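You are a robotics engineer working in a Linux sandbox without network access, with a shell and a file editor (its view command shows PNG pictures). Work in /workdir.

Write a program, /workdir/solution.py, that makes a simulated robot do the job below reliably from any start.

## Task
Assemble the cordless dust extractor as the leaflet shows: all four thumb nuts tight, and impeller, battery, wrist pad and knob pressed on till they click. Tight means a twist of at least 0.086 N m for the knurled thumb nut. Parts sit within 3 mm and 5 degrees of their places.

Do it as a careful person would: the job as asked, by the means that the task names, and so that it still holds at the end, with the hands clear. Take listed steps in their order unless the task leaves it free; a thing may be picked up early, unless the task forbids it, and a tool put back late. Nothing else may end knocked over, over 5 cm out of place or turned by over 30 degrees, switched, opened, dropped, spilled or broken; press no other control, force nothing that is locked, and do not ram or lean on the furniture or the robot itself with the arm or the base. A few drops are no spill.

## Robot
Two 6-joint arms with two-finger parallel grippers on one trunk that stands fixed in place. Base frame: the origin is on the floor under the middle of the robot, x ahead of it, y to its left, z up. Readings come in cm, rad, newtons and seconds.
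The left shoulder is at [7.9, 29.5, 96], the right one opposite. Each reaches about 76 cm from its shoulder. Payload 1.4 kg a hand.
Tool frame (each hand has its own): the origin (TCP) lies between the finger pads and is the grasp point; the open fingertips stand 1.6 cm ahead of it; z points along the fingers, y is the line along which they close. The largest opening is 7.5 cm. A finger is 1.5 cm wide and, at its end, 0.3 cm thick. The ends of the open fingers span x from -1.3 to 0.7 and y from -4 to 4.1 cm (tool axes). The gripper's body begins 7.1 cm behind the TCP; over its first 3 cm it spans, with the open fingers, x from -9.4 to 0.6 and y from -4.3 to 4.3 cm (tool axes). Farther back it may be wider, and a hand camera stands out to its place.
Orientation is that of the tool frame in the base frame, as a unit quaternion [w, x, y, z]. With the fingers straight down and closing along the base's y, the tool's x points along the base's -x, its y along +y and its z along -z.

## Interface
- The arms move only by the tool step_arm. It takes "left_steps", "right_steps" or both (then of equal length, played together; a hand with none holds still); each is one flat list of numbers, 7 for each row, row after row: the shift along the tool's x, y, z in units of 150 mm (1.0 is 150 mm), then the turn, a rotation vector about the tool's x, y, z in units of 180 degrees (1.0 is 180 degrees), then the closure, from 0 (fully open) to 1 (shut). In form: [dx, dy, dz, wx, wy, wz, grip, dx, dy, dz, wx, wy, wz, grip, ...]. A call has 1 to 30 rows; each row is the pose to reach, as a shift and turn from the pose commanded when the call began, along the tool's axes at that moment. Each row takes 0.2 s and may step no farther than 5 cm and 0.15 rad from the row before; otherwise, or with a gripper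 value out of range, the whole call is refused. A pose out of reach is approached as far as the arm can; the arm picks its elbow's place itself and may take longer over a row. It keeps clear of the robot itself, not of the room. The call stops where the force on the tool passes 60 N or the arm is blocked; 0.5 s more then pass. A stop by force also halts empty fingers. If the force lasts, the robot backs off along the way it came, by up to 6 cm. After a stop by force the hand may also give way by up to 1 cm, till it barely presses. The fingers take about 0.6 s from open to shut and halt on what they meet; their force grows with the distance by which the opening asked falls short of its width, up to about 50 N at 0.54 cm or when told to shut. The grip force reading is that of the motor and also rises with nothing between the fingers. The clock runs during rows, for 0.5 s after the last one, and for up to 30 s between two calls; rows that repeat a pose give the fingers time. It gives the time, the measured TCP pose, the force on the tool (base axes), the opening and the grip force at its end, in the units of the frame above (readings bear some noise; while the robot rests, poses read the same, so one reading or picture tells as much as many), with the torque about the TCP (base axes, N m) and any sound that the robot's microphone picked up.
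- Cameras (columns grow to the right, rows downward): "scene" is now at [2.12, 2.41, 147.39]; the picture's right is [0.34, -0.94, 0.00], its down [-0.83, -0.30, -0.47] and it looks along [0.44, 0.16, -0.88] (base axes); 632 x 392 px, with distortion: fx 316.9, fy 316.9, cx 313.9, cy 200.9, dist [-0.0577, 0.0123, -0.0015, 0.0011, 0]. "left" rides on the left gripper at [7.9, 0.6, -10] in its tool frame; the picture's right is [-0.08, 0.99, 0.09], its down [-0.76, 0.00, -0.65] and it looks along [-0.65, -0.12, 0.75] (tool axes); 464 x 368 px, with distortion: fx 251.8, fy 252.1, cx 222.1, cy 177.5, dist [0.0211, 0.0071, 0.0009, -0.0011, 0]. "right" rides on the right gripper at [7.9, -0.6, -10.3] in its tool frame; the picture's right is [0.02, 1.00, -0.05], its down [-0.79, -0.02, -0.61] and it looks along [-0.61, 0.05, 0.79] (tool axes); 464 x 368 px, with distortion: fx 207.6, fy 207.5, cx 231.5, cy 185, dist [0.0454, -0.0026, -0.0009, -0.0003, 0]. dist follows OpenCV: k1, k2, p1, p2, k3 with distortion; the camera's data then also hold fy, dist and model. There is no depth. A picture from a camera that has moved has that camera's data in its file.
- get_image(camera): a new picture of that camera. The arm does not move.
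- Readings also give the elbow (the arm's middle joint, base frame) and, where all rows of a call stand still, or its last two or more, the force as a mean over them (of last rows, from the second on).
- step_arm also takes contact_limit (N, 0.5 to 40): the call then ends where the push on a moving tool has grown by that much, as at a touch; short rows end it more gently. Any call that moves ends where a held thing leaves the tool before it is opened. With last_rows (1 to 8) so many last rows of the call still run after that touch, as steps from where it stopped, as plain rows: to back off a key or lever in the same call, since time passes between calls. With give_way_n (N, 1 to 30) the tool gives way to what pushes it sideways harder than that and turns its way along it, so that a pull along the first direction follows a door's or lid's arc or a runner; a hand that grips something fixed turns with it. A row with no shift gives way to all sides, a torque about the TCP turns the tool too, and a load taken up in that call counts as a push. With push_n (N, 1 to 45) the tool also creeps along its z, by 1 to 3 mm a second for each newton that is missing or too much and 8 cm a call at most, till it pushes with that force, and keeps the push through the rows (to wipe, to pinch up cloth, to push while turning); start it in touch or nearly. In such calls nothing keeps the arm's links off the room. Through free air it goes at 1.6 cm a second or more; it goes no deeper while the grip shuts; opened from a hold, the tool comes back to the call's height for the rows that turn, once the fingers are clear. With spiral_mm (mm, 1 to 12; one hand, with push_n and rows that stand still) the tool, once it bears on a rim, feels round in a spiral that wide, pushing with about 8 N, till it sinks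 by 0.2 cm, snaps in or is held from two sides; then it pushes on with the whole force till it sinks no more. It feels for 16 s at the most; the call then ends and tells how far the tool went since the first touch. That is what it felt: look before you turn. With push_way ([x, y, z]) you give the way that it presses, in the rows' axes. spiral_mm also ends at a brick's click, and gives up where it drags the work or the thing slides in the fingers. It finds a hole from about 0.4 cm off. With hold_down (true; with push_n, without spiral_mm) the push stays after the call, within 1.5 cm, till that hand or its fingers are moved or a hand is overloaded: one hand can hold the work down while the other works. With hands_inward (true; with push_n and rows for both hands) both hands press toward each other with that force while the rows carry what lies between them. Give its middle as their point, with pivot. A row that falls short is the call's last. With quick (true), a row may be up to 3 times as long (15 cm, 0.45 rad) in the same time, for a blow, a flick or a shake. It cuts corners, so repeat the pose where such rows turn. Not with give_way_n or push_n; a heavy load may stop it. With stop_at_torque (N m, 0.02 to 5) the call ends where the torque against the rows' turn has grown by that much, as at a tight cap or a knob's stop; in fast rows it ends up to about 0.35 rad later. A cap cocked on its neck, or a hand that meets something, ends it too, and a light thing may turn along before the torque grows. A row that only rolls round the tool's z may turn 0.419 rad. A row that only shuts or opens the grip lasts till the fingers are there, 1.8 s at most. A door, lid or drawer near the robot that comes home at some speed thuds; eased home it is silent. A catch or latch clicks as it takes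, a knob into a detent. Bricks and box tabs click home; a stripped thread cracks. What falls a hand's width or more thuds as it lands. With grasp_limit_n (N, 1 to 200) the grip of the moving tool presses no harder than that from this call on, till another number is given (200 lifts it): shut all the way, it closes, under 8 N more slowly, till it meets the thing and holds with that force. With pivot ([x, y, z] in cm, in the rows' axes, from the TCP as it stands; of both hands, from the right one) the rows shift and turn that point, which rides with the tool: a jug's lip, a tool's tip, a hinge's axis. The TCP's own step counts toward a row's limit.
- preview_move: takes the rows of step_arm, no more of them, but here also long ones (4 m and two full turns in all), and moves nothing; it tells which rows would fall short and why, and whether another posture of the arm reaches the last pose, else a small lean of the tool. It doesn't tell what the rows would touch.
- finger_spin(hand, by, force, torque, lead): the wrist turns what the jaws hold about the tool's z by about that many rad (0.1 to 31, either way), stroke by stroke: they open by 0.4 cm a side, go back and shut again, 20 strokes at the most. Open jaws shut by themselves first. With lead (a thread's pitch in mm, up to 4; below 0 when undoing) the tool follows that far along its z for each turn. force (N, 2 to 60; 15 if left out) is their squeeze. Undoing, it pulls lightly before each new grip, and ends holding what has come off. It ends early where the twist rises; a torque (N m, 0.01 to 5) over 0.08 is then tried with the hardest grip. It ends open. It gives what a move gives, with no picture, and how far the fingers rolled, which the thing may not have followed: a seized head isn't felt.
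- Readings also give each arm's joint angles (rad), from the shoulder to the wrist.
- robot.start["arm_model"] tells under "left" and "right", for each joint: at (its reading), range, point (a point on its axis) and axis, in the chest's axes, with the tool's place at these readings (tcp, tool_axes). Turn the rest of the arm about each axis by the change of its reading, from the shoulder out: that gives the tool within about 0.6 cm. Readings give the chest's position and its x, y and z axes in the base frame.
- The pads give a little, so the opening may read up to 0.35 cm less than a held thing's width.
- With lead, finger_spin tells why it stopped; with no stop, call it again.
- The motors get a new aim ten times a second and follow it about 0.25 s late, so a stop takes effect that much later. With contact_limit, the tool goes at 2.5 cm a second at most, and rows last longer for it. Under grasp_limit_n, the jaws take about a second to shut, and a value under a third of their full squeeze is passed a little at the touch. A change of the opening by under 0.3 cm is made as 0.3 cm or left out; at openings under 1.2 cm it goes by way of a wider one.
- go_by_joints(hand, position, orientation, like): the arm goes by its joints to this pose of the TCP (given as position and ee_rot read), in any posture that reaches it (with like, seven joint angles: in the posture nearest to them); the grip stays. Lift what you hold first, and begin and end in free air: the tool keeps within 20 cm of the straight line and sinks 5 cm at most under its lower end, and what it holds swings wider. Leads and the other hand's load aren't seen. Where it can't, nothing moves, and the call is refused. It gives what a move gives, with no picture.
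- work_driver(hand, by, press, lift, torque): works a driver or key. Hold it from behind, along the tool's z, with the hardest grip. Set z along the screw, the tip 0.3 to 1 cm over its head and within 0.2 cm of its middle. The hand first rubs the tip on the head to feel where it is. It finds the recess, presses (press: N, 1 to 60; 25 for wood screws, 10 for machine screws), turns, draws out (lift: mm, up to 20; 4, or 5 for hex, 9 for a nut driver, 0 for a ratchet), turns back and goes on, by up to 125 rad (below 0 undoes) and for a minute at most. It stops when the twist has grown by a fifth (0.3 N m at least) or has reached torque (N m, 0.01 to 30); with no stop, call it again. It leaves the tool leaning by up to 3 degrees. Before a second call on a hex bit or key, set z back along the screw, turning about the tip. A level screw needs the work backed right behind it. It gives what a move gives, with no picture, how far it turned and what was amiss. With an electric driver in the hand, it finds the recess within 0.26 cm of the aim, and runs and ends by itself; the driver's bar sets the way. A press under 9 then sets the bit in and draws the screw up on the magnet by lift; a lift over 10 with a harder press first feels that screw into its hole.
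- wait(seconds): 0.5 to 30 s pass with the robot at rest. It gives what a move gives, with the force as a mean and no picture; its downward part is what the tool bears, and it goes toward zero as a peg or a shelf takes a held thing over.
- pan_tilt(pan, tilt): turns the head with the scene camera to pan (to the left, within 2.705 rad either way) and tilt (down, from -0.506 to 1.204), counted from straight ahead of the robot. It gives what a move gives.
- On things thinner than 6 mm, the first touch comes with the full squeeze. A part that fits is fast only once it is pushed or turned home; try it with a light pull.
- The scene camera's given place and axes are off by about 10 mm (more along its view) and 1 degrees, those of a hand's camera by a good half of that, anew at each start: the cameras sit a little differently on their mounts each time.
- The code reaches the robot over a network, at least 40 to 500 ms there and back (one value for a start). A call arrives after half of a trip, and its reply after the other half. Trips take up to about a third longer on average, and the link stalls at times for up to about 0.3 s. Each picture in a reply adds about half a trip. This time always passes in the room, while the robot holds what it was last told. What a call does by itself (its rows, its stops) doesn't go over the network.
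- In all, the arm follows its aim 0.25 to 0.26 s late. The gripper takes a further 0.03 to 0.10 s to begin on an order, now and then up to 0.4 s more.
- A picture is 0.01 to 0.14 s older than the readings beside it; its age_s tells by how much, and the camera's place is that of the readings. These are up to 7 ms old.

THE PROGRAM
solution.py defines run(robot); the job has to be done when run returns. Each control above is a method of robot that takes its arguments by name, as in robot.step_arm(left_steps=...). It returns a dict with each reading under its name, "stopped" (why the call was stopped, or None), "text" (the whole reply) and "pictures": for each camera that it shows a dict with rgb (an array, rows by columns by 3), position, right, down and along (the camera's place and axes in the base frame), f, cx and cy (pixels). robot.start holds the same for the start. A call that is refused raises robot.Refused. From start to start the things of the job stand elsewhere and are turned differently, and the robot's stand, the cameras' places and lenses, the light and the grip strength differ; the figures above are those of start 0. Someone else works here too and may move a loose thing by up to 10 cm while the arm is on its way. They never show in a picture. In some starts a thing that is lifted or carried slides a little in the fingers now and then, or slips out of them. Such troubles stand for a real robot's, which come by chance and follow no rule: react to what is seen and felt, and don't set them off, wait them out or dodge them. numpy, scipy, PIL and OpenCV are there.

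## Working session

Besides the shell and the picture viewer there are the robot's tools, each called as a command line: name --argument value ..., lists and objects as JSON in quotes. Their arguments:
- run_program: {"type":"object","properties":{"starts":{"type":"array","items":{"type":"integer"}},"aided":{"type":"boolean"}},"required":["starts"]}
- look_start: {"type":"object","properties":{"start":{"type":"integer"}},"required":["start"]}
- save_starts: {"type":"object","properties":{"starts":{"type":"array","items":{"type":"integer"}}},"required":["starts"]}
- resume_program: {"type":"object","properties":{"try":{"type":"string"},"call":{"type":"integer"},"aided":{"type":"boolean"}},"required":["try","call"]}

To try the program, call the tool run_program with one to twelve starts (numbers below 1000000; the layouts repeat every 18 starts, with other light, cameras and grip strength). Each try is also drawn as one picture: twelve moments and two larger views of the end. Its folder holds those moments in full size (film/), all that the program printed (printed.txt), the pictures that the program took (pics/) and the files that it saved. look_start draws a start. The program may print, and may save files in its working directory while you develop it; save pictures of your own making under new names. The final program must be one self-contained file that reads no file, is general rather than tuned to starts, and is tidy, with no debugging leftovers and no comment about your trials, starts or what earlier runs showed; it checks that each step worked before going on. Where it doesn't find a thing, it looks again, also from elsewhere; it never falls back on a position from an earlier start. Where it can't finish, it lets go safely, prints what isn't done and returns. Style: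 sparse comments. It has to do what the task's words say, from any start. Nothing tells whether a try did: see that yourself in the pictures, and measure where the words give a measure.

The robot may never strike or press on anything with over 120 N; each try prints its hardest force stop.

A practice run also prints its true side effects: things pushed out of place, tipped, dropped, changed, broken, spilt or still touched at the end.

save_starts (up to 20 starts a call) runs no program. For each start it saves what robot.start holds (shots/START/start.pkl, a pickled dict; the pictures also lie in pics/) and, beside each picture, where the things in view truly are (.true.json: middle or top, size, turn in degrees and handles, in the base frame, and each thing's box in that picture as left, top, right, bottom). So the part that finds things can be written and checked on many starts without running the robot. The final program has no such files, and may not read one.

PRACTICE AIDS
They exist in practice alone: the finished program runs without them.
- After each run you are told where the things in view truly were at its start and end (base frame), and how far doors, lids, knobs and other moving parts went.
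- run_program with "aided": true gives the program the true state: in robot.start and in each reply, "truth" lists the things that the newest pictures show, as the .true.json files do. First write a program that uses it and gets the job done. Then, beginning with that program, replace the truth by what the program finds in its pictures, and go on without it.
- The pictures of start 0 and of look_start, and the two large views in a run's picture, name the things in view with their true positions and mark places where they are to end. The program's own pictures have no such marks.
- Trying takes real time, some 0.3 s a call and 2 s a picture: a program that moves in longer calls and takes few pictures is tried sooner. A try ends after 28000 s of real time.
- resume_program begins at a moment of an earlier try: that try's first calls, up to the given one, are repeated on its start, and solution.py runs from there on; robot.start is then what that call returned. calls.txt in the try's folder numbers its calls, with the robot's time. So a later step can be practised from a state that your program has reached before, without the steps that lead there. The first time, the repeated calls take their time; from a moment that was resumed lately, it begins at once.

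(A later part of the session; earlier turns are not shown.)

View /workdir/v/a.png

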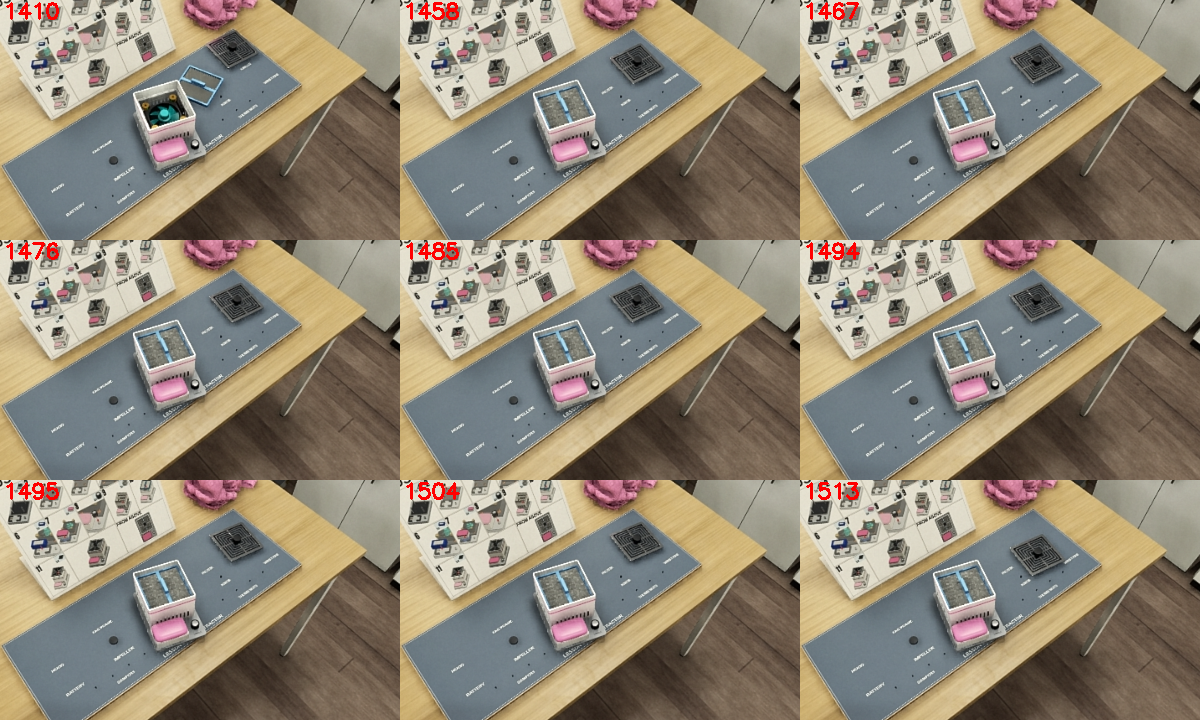

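```bash
cd /workdir && ls src dev && cat src/z_main.py && cat src/i_job.py
```

```text
dev:
base0.py
build.sh
cal
cal_left.pkl
cal_right.pkl
calfit.py
calmod.py
calmod2.py
calmod3.py
cals.pkl
calstat.pkl
calstat.py
clicks
common.py
dry.py
dryall
e1.py
e2.py
e3.py
e4.py
e5.py
e6.py
ed.py
ev_small.py
extras.pkl
film
full.py
hooks.py
kin_check.py
layouts.pkl
lg
maps.py
mkcal.py
multi
only.py
pics
probe.py
relerr.py
relerr2.py
rp
shapes.py
sheet.py
sm
sub.py
tools.py
tr
track
why.py
x1.py

src:
a_geom.py
b_vision.py
c_parts.py
d_kin.py
e_arm.py
f_room.py
g_eyes.py
h_hands.py
i_job.py
z_main.py

def run(robot):
    job, left = Job(robot), list(STEPS)
    try:
        job.get_ready()
        while left:
            job.do(left[0])
            left.pop(0)
    except (Trouble, robot.Refused) as trouble:
        print(f"Stopped: {trouble}. Not done: {', '.join(step.kind.name for step in left)}.")
        with contextlib.suppress(Trouble, robot.Refused):
            job.recover()
    with contextlib.suppress(Trouble, robot.Refused):
        job.park()

# ---------------------------------------------------------------- the job

@dataclasses.dataclass
class Step:
    """A part comes down from rise above its seat, meets its guide at entry, and is in it once lower than inside.
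    It is lined up by the fitted things of the kinds in base. plug is 1 for a square part that goes into
    its guide, and -1 for one that goes over it; a snug one is brought in over a corner from the start."""
    kind: Kind
    seat: np.ndarray
    rise: float
    entry: float
    inside: float
    base: tuple = FIRM
    clicks: bool = False
    plug: int = 0
    snug: bool = False


STEPS = [*(Step(DAMPER, shift(*at, PLATE), 5.5, 4.08, 3.6) for at in STUDS),
         Step(FRAME, shift(*FAN, 2.93), 4.5, 3.02, 2.55),
         Step(IMPELLER, shift(*FAN, 3.43), 3.5, 1.95, 1.4, (FRAME,), clicks=True),
         *(Step(NUT, shift(*STUDS[k], 5.8), 2.0, 0.23, 0.155, (*FIRM, FRAME)) for k in (0, 3, 1, 2)),
         Step(BATTERY, shift(*BAY, DECK), 3.0, 1.1, 1.3, clicks=True, plug=1),
         Step(PAD, shift(*BAY, DECK), 3.6, 1.1, 0.6, clicks=True, plug=-1, snug=True),
         Step(KNOB, shift(*SHAFT, 1.6), 2.8, 1.0, 0.65, clicks=True),
         Step(HOOD, shift(*FAN, DECK), 6.5, 0.5, 0.2, (*FIRM, FRAME), plug=-1),
         Step(FILTER, shift(*FAN, 7.4), 4.2, 2.4, 1.9, plug=1),
         Step(GRILLE, shift(*FAN, 9.3), 2.5, 0.5, 0.15, plug=1, snug=True)]
PECKS = 0.1 * np.array([(0, 0), (0, 0), (1.2, 0), (-1.2, 0), (2.5, 0), (-2.5, 0), (0, 1), (0, -1)])
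CORNERS = (-1, 1), (1, 1), (-1, -1), (1, -1)
EASY, RETRIES = 9, 10
NUT_RUN, NUT_OPENING, TIGHT = 6.4 * 2 * np.pi, 3.2, 0.14


class Job(Hands):
    def get_ready(self):
        for arm in self.arms:
            arm.follow(arm.sweep(arm.q, arm.cal.joints(self.rest(arm.side))))
        for pan in (0, 0.25, -0.25):
            with contextlib.suppress(Trouble):
                view = self.take_bearings(pan)
                self.find([view], CHASSIS)
            if self.things:
                break
        else:
            raise Trouble("the chassis is not in sight")
        self.chassis = self.things[0]
        self.chassis.T, self.chassis.seat = slide_to(flat(self.chassis.T), self.level, view.T[:3, 3]), np.eye(4)
        for kind in (IMPELLER, FRAME, PAD, HOOD, FILTER, GRILLE, BATTERY):
            self.find([view], kind)
        views = []
        for arm in self.arms[::-1]:
            views += self.calibrate(arm)
            self.arms[0].cal.x[:6] = gap(arm.cal.base @ shift(*shoulder(1)), shift(*shoulder(1)))
            self.sight_shelf(view)
            DEV["tag"] = "survey"  #dev
            slants = [(0, -20, 0), (0, -35, 0), (0, 0, 0), (0, 15, 0), (60, -20, 0), (-60, -20, 0), (0, 30, 0), (0, 50, 0)]
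            views += filter(None, (self.peer(arm, apply(self.board.T, [-10, y * arm.side, 1]), 24, slants, 1.6) for y in (4, 20, 36)))
        self.find_small(views, [DAMPER, NUT, KNOB])

    def take_stock(self):
        """Checks from the head that the large things are still where they were."""
        view = self.overview()
        whole = self.assembly((*FIRM, FRAME, IMPELLER))[1]
        for thing in [self.chassis] + [t for t in self.things if t.seat is None and t.grip is None and not t.kind.small]:
            kind = dataclasses.replace(CHASSIS, shape=whole) if thing is self.chassis else thing.kind
            known = self.things
            self.things = [t for t in known if t is not thing and (t.seat is None or thing is not self.chassis)]
            fit = Fit(view, kind.shape, thing.T, spread(0.5, 0.05, 0.3, 3), self.in_the_way(view, thing.middle), (3, 2, 2))
            say("  stock", kind.name, fit.share, fit.count, showgap(gap(fit.T, thing.T)))  #dev
            if fit.share < 0.65:
                fit = self.find_large(view, kind, thing.T[:3, 3] + lattice((-6, 6, 2), (-6, 6, 2), (0, 0, 1)))
            if not fit and thing is self.chassis:
                fit = self.find_large(view, kind, thing.T[:3, 3] + lattice((-12, 12, 3), (-24, 24, 5), (0, 0, 1)))
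            self.things = known
            if fit and (norm(gap(fit.T, thing.T)[:2]) > 0.5 or abs(gap(fit.T, thing.T)[5]) > 3 * DEG):
                thing.T = fit.T
        self.move_chassis(pose(rot_z(yaw_of(self.chassis.T)), (*self.chassis.T[:2, 3], self.level)))

    def recover(self):
        """After trouble: gets the hand clear and empty, and looks at how things now lie."""
        arm = next((arm for arm in self.arms if arm.held), self.active)
        if arm:
            self.spoiled.append(arm.bound_for)
            if arm.hemmed_in:
                arm.back_off()
            arm.relax()
            if arm.held and (self.clicked or not arm.held.fills(arm.width) or self.caught(arm)):
                self.lose(arm.held, arm.tool[:3, 3])
                arm.held = None
            if not arm.held:
                arm.grip(min(max(arm.width + 0.8, arm.opening), 7.5))
            if arm.tool[2, 3] < self.level + 14:
                arm.rise(5.5)
        self.take_stock()
        if arm and arm.held:
            self.put_aside(arm)

    def fetch(self, step):
        """Gives the arm once it holds the step's part as the seat needs it; None after a move that only prepares that."""
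        kind = step.kind
        if self.missing(kind):
            self.seek(kind, self.last_seen.get(kind))
        if not self.loose(kind):
            raise Trouble(f"no {kind.name} is to be seen")
        if kind in (FILTER, GRILLE) and remoteness(self.loose(kind)[0].T) > 3 and self.rake(self.loose(kind)[0]):
            return None
        strays = [part for part in self.loose(kind) if (abs(apply(inv(self.chassis.T), part.middle)[:2]) < CHASSIS.size[:2]).all()]
        parts = sorted(strays or self.loose(kind), key=lambda part: (part.tries, part.kind.small and tilt_of(part.T) > 0.3))
        upright = [part for part in parts if not kind.small or tilt_of(part.T) < 0.3]
        puts = self.holds(parts[0], self.chassis.T @ step.seat, step.rise)
        if not puts:
            raise Trouble(f"the seat of the {kind.name} is out of reach")
        strain, arm, hold, tool, part = min(((*self.carry(self.holds(part, part.T, ways=puts), puts), part) for part in upright),
                                            key=lambda plan: plan[0] + 3 * plan[4].tries, default=[np.inf] * 5)
        say("plan", strain, min(p[0] for p in puts.values()))  #dev
        part = parts[0] if strain == np.inf else part
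        part.tries += 1
        if strain < np.inf:
            if strain < EASY or not self.relay(part, puts, strain - 4):
                if not self.pick(arm, part, hold, tool):
                    raise Trouble(f"the fingers hold only the top of the {kind.name}")
                return arm
        else:
            self.make_handy(part, puts, part in upright)
        part.tries -= 1
        return None

    def make_handy(self, part, puts, upright):
        """Rights a part, moves it out, or moves a neighbour away from it; with less room to spare if need be."""
        try:
            for self.daring in (0, 0.15, 0.3, 0.5):
                if self.relay(part, puts) if upright else self.stand_up(part):
                    return
                if upright and any(self.relay(thing, {}) for thing in self.hindrances(part)):
                    return
            raise Trouble(f"the {part.kind.name} cannot be got at")
        finally:
            self.daring = 0

    def insert(self, arm, step):
        """Brings the held part into its guide and down; gives its seat, turned to suit."""
        part, gauged = arm.held, None
        seat = step.seat @ self.turned_to_suit(arm, self.chassis.T @ step.seat, step.rise)
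        self.peek(arm, shift(z=step.rise) @ self.chassis.T @ seat @ inv(part.grip), step.base)
        self.travel(arm, shift(z=step.rise) @ self.chassis.T @ seat @ inv(part.grip))

        def sight(slant):
            view = self.look(arm)
            self.sight_held(view, part)
            self.sight_base(view, step.base)
            return shift(z=step.entry) @ self.chassis.T @ seat @ slant @ inv(part.grip)

        def depth():
            return arm.height(self.chassis.T @ seat @ inv(part.grip), part.grip[:3, 3])

        inward = apply(inv(self.chassis.T @ seat), shoulder(arm.side))[:2]
        corners = sorted(CORNERS, key=lambda corner: -inward @ corner)
        for attempt, offset in enumerate(PECKS):
            if part.kind is NUT and (attempt % 3 == 0 or norm(gap(part.grip, gauged)[:3]) > 0.1):
                gauged, offset = self.gauge(arm, shift(z=step.entry) @ seat, sight), 0 * offset
                if self.stands_pull(arm, seat, False) and self.start_nut(arm, seat):
                    return seat
            turn = (attempt + step.snug) % 4
            if step.plug and turn:
                self.slide_in(arm, step, seat, sight, np.multiply(corners[turn // 3], 0.33 if attempt else 0.26))
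            else:
                aside = rot_z(yaw_of(inv(part.grip) @ pose(FINGERS_DOWN))) @ (*offset * (not step.plug), 0)
                self.peck(arm, step, functools.partial(sight, shift(*aside)))
            if part.kind.small:
                say("  blind", showgap(gap(inv(self.chassis.T) @ arm.tool @ part.grip, seat)))  #dev
                sight(shift())
            say("PECK", attempt, "height", depth(), showgap(gap(inv(self.chassis.T) @ arm.tool @ part.grip, seat)), dev_where(self, arm, seat))  #dev
            if depth() < step.inside + 0.04 * min(step.entry, 0.5) * attempt or self.clicked and step.clicks:
                if step.entry > 1.2:
                    arm.lower(self.chassis.T @ seat @ inv(part.grip), part.grip[:3, 3])
                if part.kind is not NUT or self.start_nut(arm, seat):
                    return seat
            elif part.kind is NUT and self.stands_pull(arm, seat, False) and self.start_nut(arm, seat):
                return seat
            elif part.kind is DAMPER:
                self.note_touch(arm, shift(z=step.entry) @ seat)
            arm.undip(1 if part.kind is NUT else 1.7)
        raise Trouble(f"the {part.kind.name} does not go into its place")

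    def peck(self, arm, step, sight):
        """Dips the held part onto the mouth of its guide, and a little farther."""
        goal = self.line_up(arm, sight, arm.held.grip[:3, 3], 0.05)
        point = arm.held.grip[:3, 3]
        arm.dip(goal, point, 2)
        if step.entry < 1:
            arm.dip(shift(z=-min(step.entry + 0.05, 0.45)) @ goal, point, 3)
        else:
            arm.lower(shift(z=-1) @ goal, point)

    def gauge(self, arm, top, sight):
        """Rests a nut off centre on the top of its stud; gives its grip as mended by that touch."""
        nut = arm.held
        goal = self.line_up(arm, functools.partial(sight, shift(*0.36 * nut.grip[1, :3])), nut.grip[:3, 3], 0.07)
        arm.dip(shift(z=-0.2) @ goal, nut.grip[:3, 3], 2)
        sight(shift())
        self.note_touch(arm, top)
        return nut.grip

    def note_touch(self, arm, top):
        """Mends how far from the camera a part is held, given that it rests at the height of top."""
        part, height = arm.held, (self.chassis.T @ top)[2, 3]
        step = gap(slide_to(part.T, height, (arm.tool @ arm.cal.mount)[:3, 3]), part.T)[:3]
        say("GAUGE", showgap(gap(inv(self.chassis.T) @ part.T, top)), step @ self.chassis.T[:3, :3] * 10, true_rel(part.kind.name, top))  #dev
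        if abs(step[2]) < 0.35:
            part.grip = inv(arm.tool) @ shift(*step / max(1, norm(step) / (0.9 if part.kind is NUT else 0.3))) @ part.T

    def slide_in(self, arm, step, seat, sight, corner):
        """Dips one corner of a square part beside its guide, slides it up against the guide, and levels the part."""
        part = arm.held
        aside = -step.plug * np.r_[corner, 0]
        tilt = pose(rot(0.2 * np.cross(UP, np.r_[np.sign(corner) / part.kind.size[:2], 0])))
        goal = self.line_up(arm, functools.partial(sight, shift(*aside + 0.2 * UP) @ tilt), part.grip[:3, 3], 0.06)
        point, push = part.grip[:3, 3], (self.chassis.T @ seat)[:3, :3] @ unit(-aside)
        arm.dip(shift(z=-0.2) @ goal, point, 2)
        for T, force in ((shift(*-0.1 * (np.sign(aside) + UP)) @ tilt, 3), (shift(z=-0.3), 2), (shift(z=-min(step.entry, 1)), 0)):
            say("  slide", showgap(gap(inv(self.chassis.T @ seat) @ arm.tool @ part.grip, shift(z=step.entry))), aside)  #dev
            tool = shift(z=step.entry) @ self.chassis.T @ seat @ T @ inv(part.grip)
            arm.follow(arm.line(tool, 0.25), extra=arm.bearing(force * push - (3 - force / 2) * UP, point))

    def press(self, arm, point, home):
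        """Bears down ever harder, easing off in between, till something clicks or the tool point is far off the height home."""
        aim, push = arm.aim, arm.bearing(-UP, point)
        with contextlib.suppress(Trouble):
            for force in (20, 33, 44, 54):
                ramp = [*range(0, force - 5, 5), force - 4, force - 2]
                arm.play([aim + newtons * push for newtons in (*ramp[1:], force, *ramp[::-1])])
                say("  press", force, apply(arm.tool, point)[2] - home, (self.look(arm), [true_rel(k, s.seat) for s in STEPS for k in [s.kind.name] if k in DEV["tag"]])[1] if DEV["truth"] and force > 40 else "")  #dev
                if self.clicked or not -0.6 < apply(arm.tool, point)[2] - home < (0.8 if force < 30 else 0.5):
                    break
        arm.relax()

    def press_with_tips(self, part):
        takes = self.holds(part, part.T)
        _, arm, _, tool = self.carry(takes, takes)
        if arm is None:
            raise Trouble(f"the {part.kind.name} cannot be got at")
        tool = shift(z=part.kind.size[2] - part.kind.floor) @ tool
        say("TIPS", arm.hand, np.arccos(-tool[2, 2]) / DEG)  #dev

        def sight():
            self.sight_base(self.look(arm))
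            return shift(z=1) @ part.T @ tool

        self.travel(arm, shift(z=3) @ part.T @ tool, 0.7 if part.kind.small else 0.3)
        self.line_up(arm, sight, TIPS, 0.1)
        arm.lower(part.T @ tool, TIPS)
        self.press(arm, TIPS, apply(part.T @ tool, TIPS)[2])
        arm.rise(3.5)
        if not self.clicked:
            raise Trouble(f"the {part.kind.name} did not click")

    def seen_in_seat(self, part, view):
        kind = part.kind
        prior = spread(0.5, 0.02, 0.3, 0.1) if kind.small else spread(0.5, 0.05, 2, 4)
        with contextlib.suppress(Trouble):
            self.sight_base(view)
        others = self.in_the_way(view, part.middle, part)
        fit = search(view, kind.shape, [part.T], prior, others, 10, 2, (4, 3, 2))
        if fit and not kind.small:
            fit = refine(view, kind.shape, fit, prior, others, part.T)
        say("CONFIRM", view.n, kind.name, fit and (round(float(fit.share), 2), int(fit.count), round(float(off_line(part.middle, fit.eye, Thing(kind, fit.T).middle)), 2), round(float(norm(gap(fit.T, part.T)[3:5]) / DEG), 1)), true_rel(kind.name, part.seat)); dev_fit(view, kind, fit)  #dev
        return bool(fit and fit.share > 0.55 and fit.count > 25 and norm(gap(fit.T, part.T)[3:5]) < 3 * DEG
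                    and off_line(part.middle, fit.eye, Thing(kind, fit.T).middle) < 0.28)

    def sits(self, part, arm=None):
        """Checks by eye that a part sits in its seat, first with the arm that let go of it; else counts it as loose or lost."""
        views = [self.look(arm)] if arm else []
        if views and self.seen_in_seat(part, views[0]):
            return True
        more = self.glance(part.middle)
        if any(self.seen_in_seat(part, view) for view in more):
            return True
        if part.kind.small:
            self.lose(part, part.middle)
            score, share, beside = self.identify([part.kind], part.middle, views + more)
            say("  beside", score, share, beside and show(inv(part.T) @ beside.T))  #dev
            if score > 0.23 and share > 0.65 and norm(gap(beside.T, part.T)[:2]) > 0.6:
                self.things.append(beside)
            return False
        fit = max(filter(None, (self.askew(part, view) for view in views + more)), key=merit, default=None)
        say("  askew", fit and (fit.share, fit.count, showgap(gap(fit.T, part.T))))  #dev
        if fit and fit.share > 0.7 and fit.count > 60:
            part.seat, part.T, part.eye = None, fit.T, fit.eye
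        else:
            self.lose(part, part.middle)
        return False

    def askew(self, part, view):
        """The best fit of a large part that lies tilted or too high on its seat."""
        shape, prior, others = part.kind.shape, spread(1.5, 1, 10, 10), self.in_the_way(view, part.middle, part)
        guesses = [nudge(part.T, np.r_[0, 0, lift, x, y, 0]) for lift, x, y in lattice((0.5, 2.5, 3), (-0.2, 0.2, 3), (-0.2, 0.2, 3))]
        fit = search(view, shape, guesses, prior, others, 25, 6)
        return fit and refine(view, shape, fit, prior, others)

    def fit(self, arm, step):
        part = arm.held
        DEV["tag"] = "put " + part.kind.name  #dev
        seat = self.insert(arm, step)
        if step.clicks and not self.clicked:
            arm.play([arm.aim] * 3, 0, grasp_limit_n=200.0)
            self.press(arm, part.grip[:3, 3], (self.chassis.T @ seat)[2, 3])
        self.release(arm)
        part.seat, part.T = seat, self.chassis.T @ seat
        arm.rise(max(step.entry + 1, part.kind.headroom))
        return part

    def place(self, step):
        """Gives the step's part once it is in its seat. One that was lost over its seat may be in it already."""
        part = next((t for t in self.things if t.kind is step.kind and t.seat is not None
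                     and norm(gap(t.seat, step.seat)[:2]) < 1), None)
        if not part and norm((self.last_seen.get(step.kind, np.inf) - (self.chassis.T @ step.seat)[:3, 3])[:2]) < 7:
            if self.missing(step.kind):
                self.things.append(Thing(step.kind, self.chassis.T @ step.seat, seat=step.seat))
                part = self.things[-1] if self.sits(self.things[-1]) else None
        if not part:
            arm = next(filter(None, (self.fetch(step) for _ in range(5))), None)
            if arm is None:
                raise Trouble(f"the {step.kind.name} cannot be brought to its place")
            part = self.fit(arm, step)
        if not self.sits(part, self.active):
            raise Trouble(f"the {step.kind.name} does not sit in its place")
        if step.clicks and not self.clicked:
            self.press_with_tips(part)
            return self.place(step)
        return part

    def start_nut(self, arm, seat):
        """Gives the nut its first turn, in the grip that brought it; tells whether it is then on its thread."""
        nut, axis, boxes, path = arm.held, (self.chassis.T @ seat)[:3, 3], self.obstacles(arm), []
        centred = norm(((arm.tool @ nut.grip)[:3, 3] - axis)[:2]) < 0.28
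        for angle in np.arange(1, 17) * 0.12:
            T = shift(*axis) @ spin(-angle) @ shift(*-axis) @ arm.tool
            q = arm.cal.joints(T, 0.05)
            if q is None or arm.cal.joints(above(T, 3), 0.05) is None or self.clearance(arm, q, NUT_OPENING, boxes, True) < 0.2:
                break
            path.append(q)
        if path:
            arm.follow(path + path[-1:], extra=arm.bearing(-2 * UP, TIPS))
        nut.turned = 0.12 * len(path)
        say("  started", nut.turned, arm.twist, dev_where(self, arm, seat))  #dev
        return self.stands_pull(arm, seat, True) if nut.turned > 0.5 else centred

    def stands_pull(self, arm, seat, in_doubt):
        """Whether the held nut stays on its stud when the hand lifts a little; if so, the hand comes down again."""
        nut, down = arm.held, arm.tool
        arm.undip(0.7)
        view = self.look(arm)
        with contextlib.suppress(Trouble):
            self.sight_held(view, nut)
        group, shape = self.assembly((*FIRM, FRAME))
        fit = search(view, shape, [self.chassis.T], spread(0.5, 0.3, 1.5, 1.5), self.in_the_way(view, nut.middle, *group), 16)
        say("PULL", view.n, showgap(gap(arm.tool, down)), fit.share, off_line(nut.T[:3, 3], fit.eye, (fit.T @ seat)[:3, 3]), true_rel("nut", seat), [t["tilt"] for t in truth_of("chassis")]); dev_fit(view, CHASSIS, fit)  #dev
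        stays = off_line(nut.T[:3, 3], fit.eye, (fit.T @ seat)[:3, 3]) < 0.25 if fit and fit.share > 0.5 else in_doubt
        if stays:
            arm.dip(down, TIPS)
        return stays

    def caught(self, arm):
        """Whether what the hand holds is a nut that has caught on a thread."""
        at = inv(self.chassis.T) @ arm.tool @ arm.held.grip
        seats = [step.seat for step in STEPS if step.kind is arm.held.kind is NUT and norm(gap(step.seat, at)[:3]) < 1.2]
        return any(self.stands_pull(arm, seat, True) for seat in seats)

    def stroke_plan(self, nut):
        """The arm and pitch that can turn a nut through the widest angle, and the yaws where a stroke begins and ends."""
        axis, plans = nut.T[:3, 3], []
        for arm, pitch in itertools.product(self.arms, PITCHES):
            boxes, yaws = self.obstacles(arm, nut), heading(arm.side, axis) + np.linspace(1.8, -1.8, 37)
            strains = [self.strain(arm, grip_pose(axis, yaw, pitch), NUT_OPENING, boxes, 2) for yaw in yaws]
            for first, last in itertools.combinations(range(len(yaws)), 2):
                if last - first <= 24:
                    cost = np.mean(strains[first:last + 1]) + abs(pitch - 0.2) * 3 + 40 * max(pitch - 0.4, 0) + (arm is not self.active)
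                    plans.append((cost + 120 / (last - first), arm, pitch, yaws[first], yaws[last]))
        cost, *plan = min(plans, key=lambda plan: plan[0])
        if cost == np.inf:
            raise Trouble("a thumb nut cannot be got at")
        return plan

    def tighten(self, nut):
        """Runs a nut down with a grip light enough to slip, then twists it with a firm one till it is tight."""
        arm, pitch, begin, end = self.stroke_plan(nut)
        nut.hold = NUT.holds[0]
        say("TIGHTEN", arm.hand, pitch / DEG, begin - end); DEV["tag"] = "tighten"  #dev

        def at(yaw, lift=0.0):
            return grip_pose(nut.T[:3, 3] + (lift + 0.3 * max(1 - nut.turned / NUT_RUN, 0)) * UP, yaw, pitch)

        def swing(a, b, push=0.0, pace=0.125):
            """Turns the hand from yaw a to yaw b: bearing down, or else lifted clear of the frame."""
            n, (lift, lead_in) = int(abs(b - a) / pace) + 1, (0, ()) if push else (0.6, (0, 0, 0))
            path = [arm.cal.joints(at(a + (b - a) * k / n, lift)) for k in (*lead_in, *range(1, n), n - 0.4, n - 0.1, n)]
            if any(q is None for q in path):
                raise Trouble("the nut has moved out of reach")
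            arm.follow(path, extra=arm.bearing(-push * UP, TIPS))

        def sight():
            self.sight_base(self.look(arm), (*FIRM, FRAME))
            return at(begin)

        def settle(in_doubt):
            if in_doubt or norm(arm.landing(at(begin), TIPS)[0][:2]) > 0.3:
                self.line_up(arm, sight, TIPS, 0.2)
            arm.dip(at(begin), TIPS)

        def go_back(yaw, in_doubt):
            arm.grip(NUT_OPENING)
            swing(yaw, begin)
            settle(in_doubt)

        def pinch(squeeze):
            arm.grip(0, squeeze)
            if not nut.fills(arm.width):
                raise Trouble("the fingers missed a thumb nut")

        def twist():
            """The twist read along a few short, firm strokes."""
            yaw, readings = begin, []
            pinch(40)
            while yaw > max(end + 0.1, begin - 0.7) and sum(r > nut.drag + TIGHT for r in readings) < 2:
                swing(yaw, yaw - 0.15, 8, 0.05)
                yaw -= 0.15
                readings.append(arm.twist)
                if arm.twist > nut.drag + 1.6 * TIGHT:
                    readings.append(arm.twist)
            nut.turned += begin - yaw
            go_back(yaw, True)
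            say("  TWIST", nut.turned / 2 / np.pi, readings, true_rel("nut", nut.seat))  #dev
            return readings

        self.travel(arm, shift(z=2) @ at(begin), NUT_OPENING)
        settle(True)
        if nut.turned < 3:
            nut.drag = np.clip(np.median(twist()), 0.03, 0.15)
        due = NUT_RUN
        for count in itertools.count(1):
            if nut.turned > due:
                if sum(r > nut.drag + TIGHT for r in twist()) >= 2:
                    nut.seat, nut.T = nut.seat @ shift(z=-0.4), nut.T @ shift(z=-0.4)
                    arm.rise(2.5)
                    return
                due = nut.turned + 2
            if nut.turned > 2 * NUT_RUN:
                nut.turned /= 2
                raise Trouble("a thumb nut does not come tight")
            pinch(12)
            nut.turned += begin - end
            swing(begin, end, 2)
            say("  stroke", nut.turned / 2 / np.pi, arm.twist, arm.width, showgap(gap(arm.tool, at(end))))  #dev
            if not nut.fills(arm.width):
                raise Trouble("the fingers slipped off a thumb nut")
            go_back(end, count % 3 == 0 or nut.turned > due or arm.q[2] < STRETCHED or norm(gap(arm.tool, at(end))[:2]) > 0.35)

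    def persist(self, action, *args):
        """Tries an action again after each trouble, up to a limit."""
        for attempt in itertools.count():
            try:
                if attempt:
                    self.recover()
                return action(*args)
            except (Trouble, self.robot.Refused):
                say("TROUBLE", sys.exc_info()[1])  #dev
                if attempt >= DEV.get("patience", 9): raise  #dev
                if attempt == RETRIES:
                    raise

    def do(self, step):
        self.sounds.clear()
        self.spoiled.clear()
        if step.kind in (DAMPER, FRAME, NUT, BATTERY):
            self.persist(self.draw_near, step.kind is not DAMPER)
        if step.kind is FRAME:
            for damper in STEPS[:4]:
                self.persist(self.place, damper)
        part = self.persist(self.place, step)
        if step.kind is NUT and DEV.get("loose nuts"): return  #dev
        if step.kind is NUT:
            self.persist(self.tighten, part)
```

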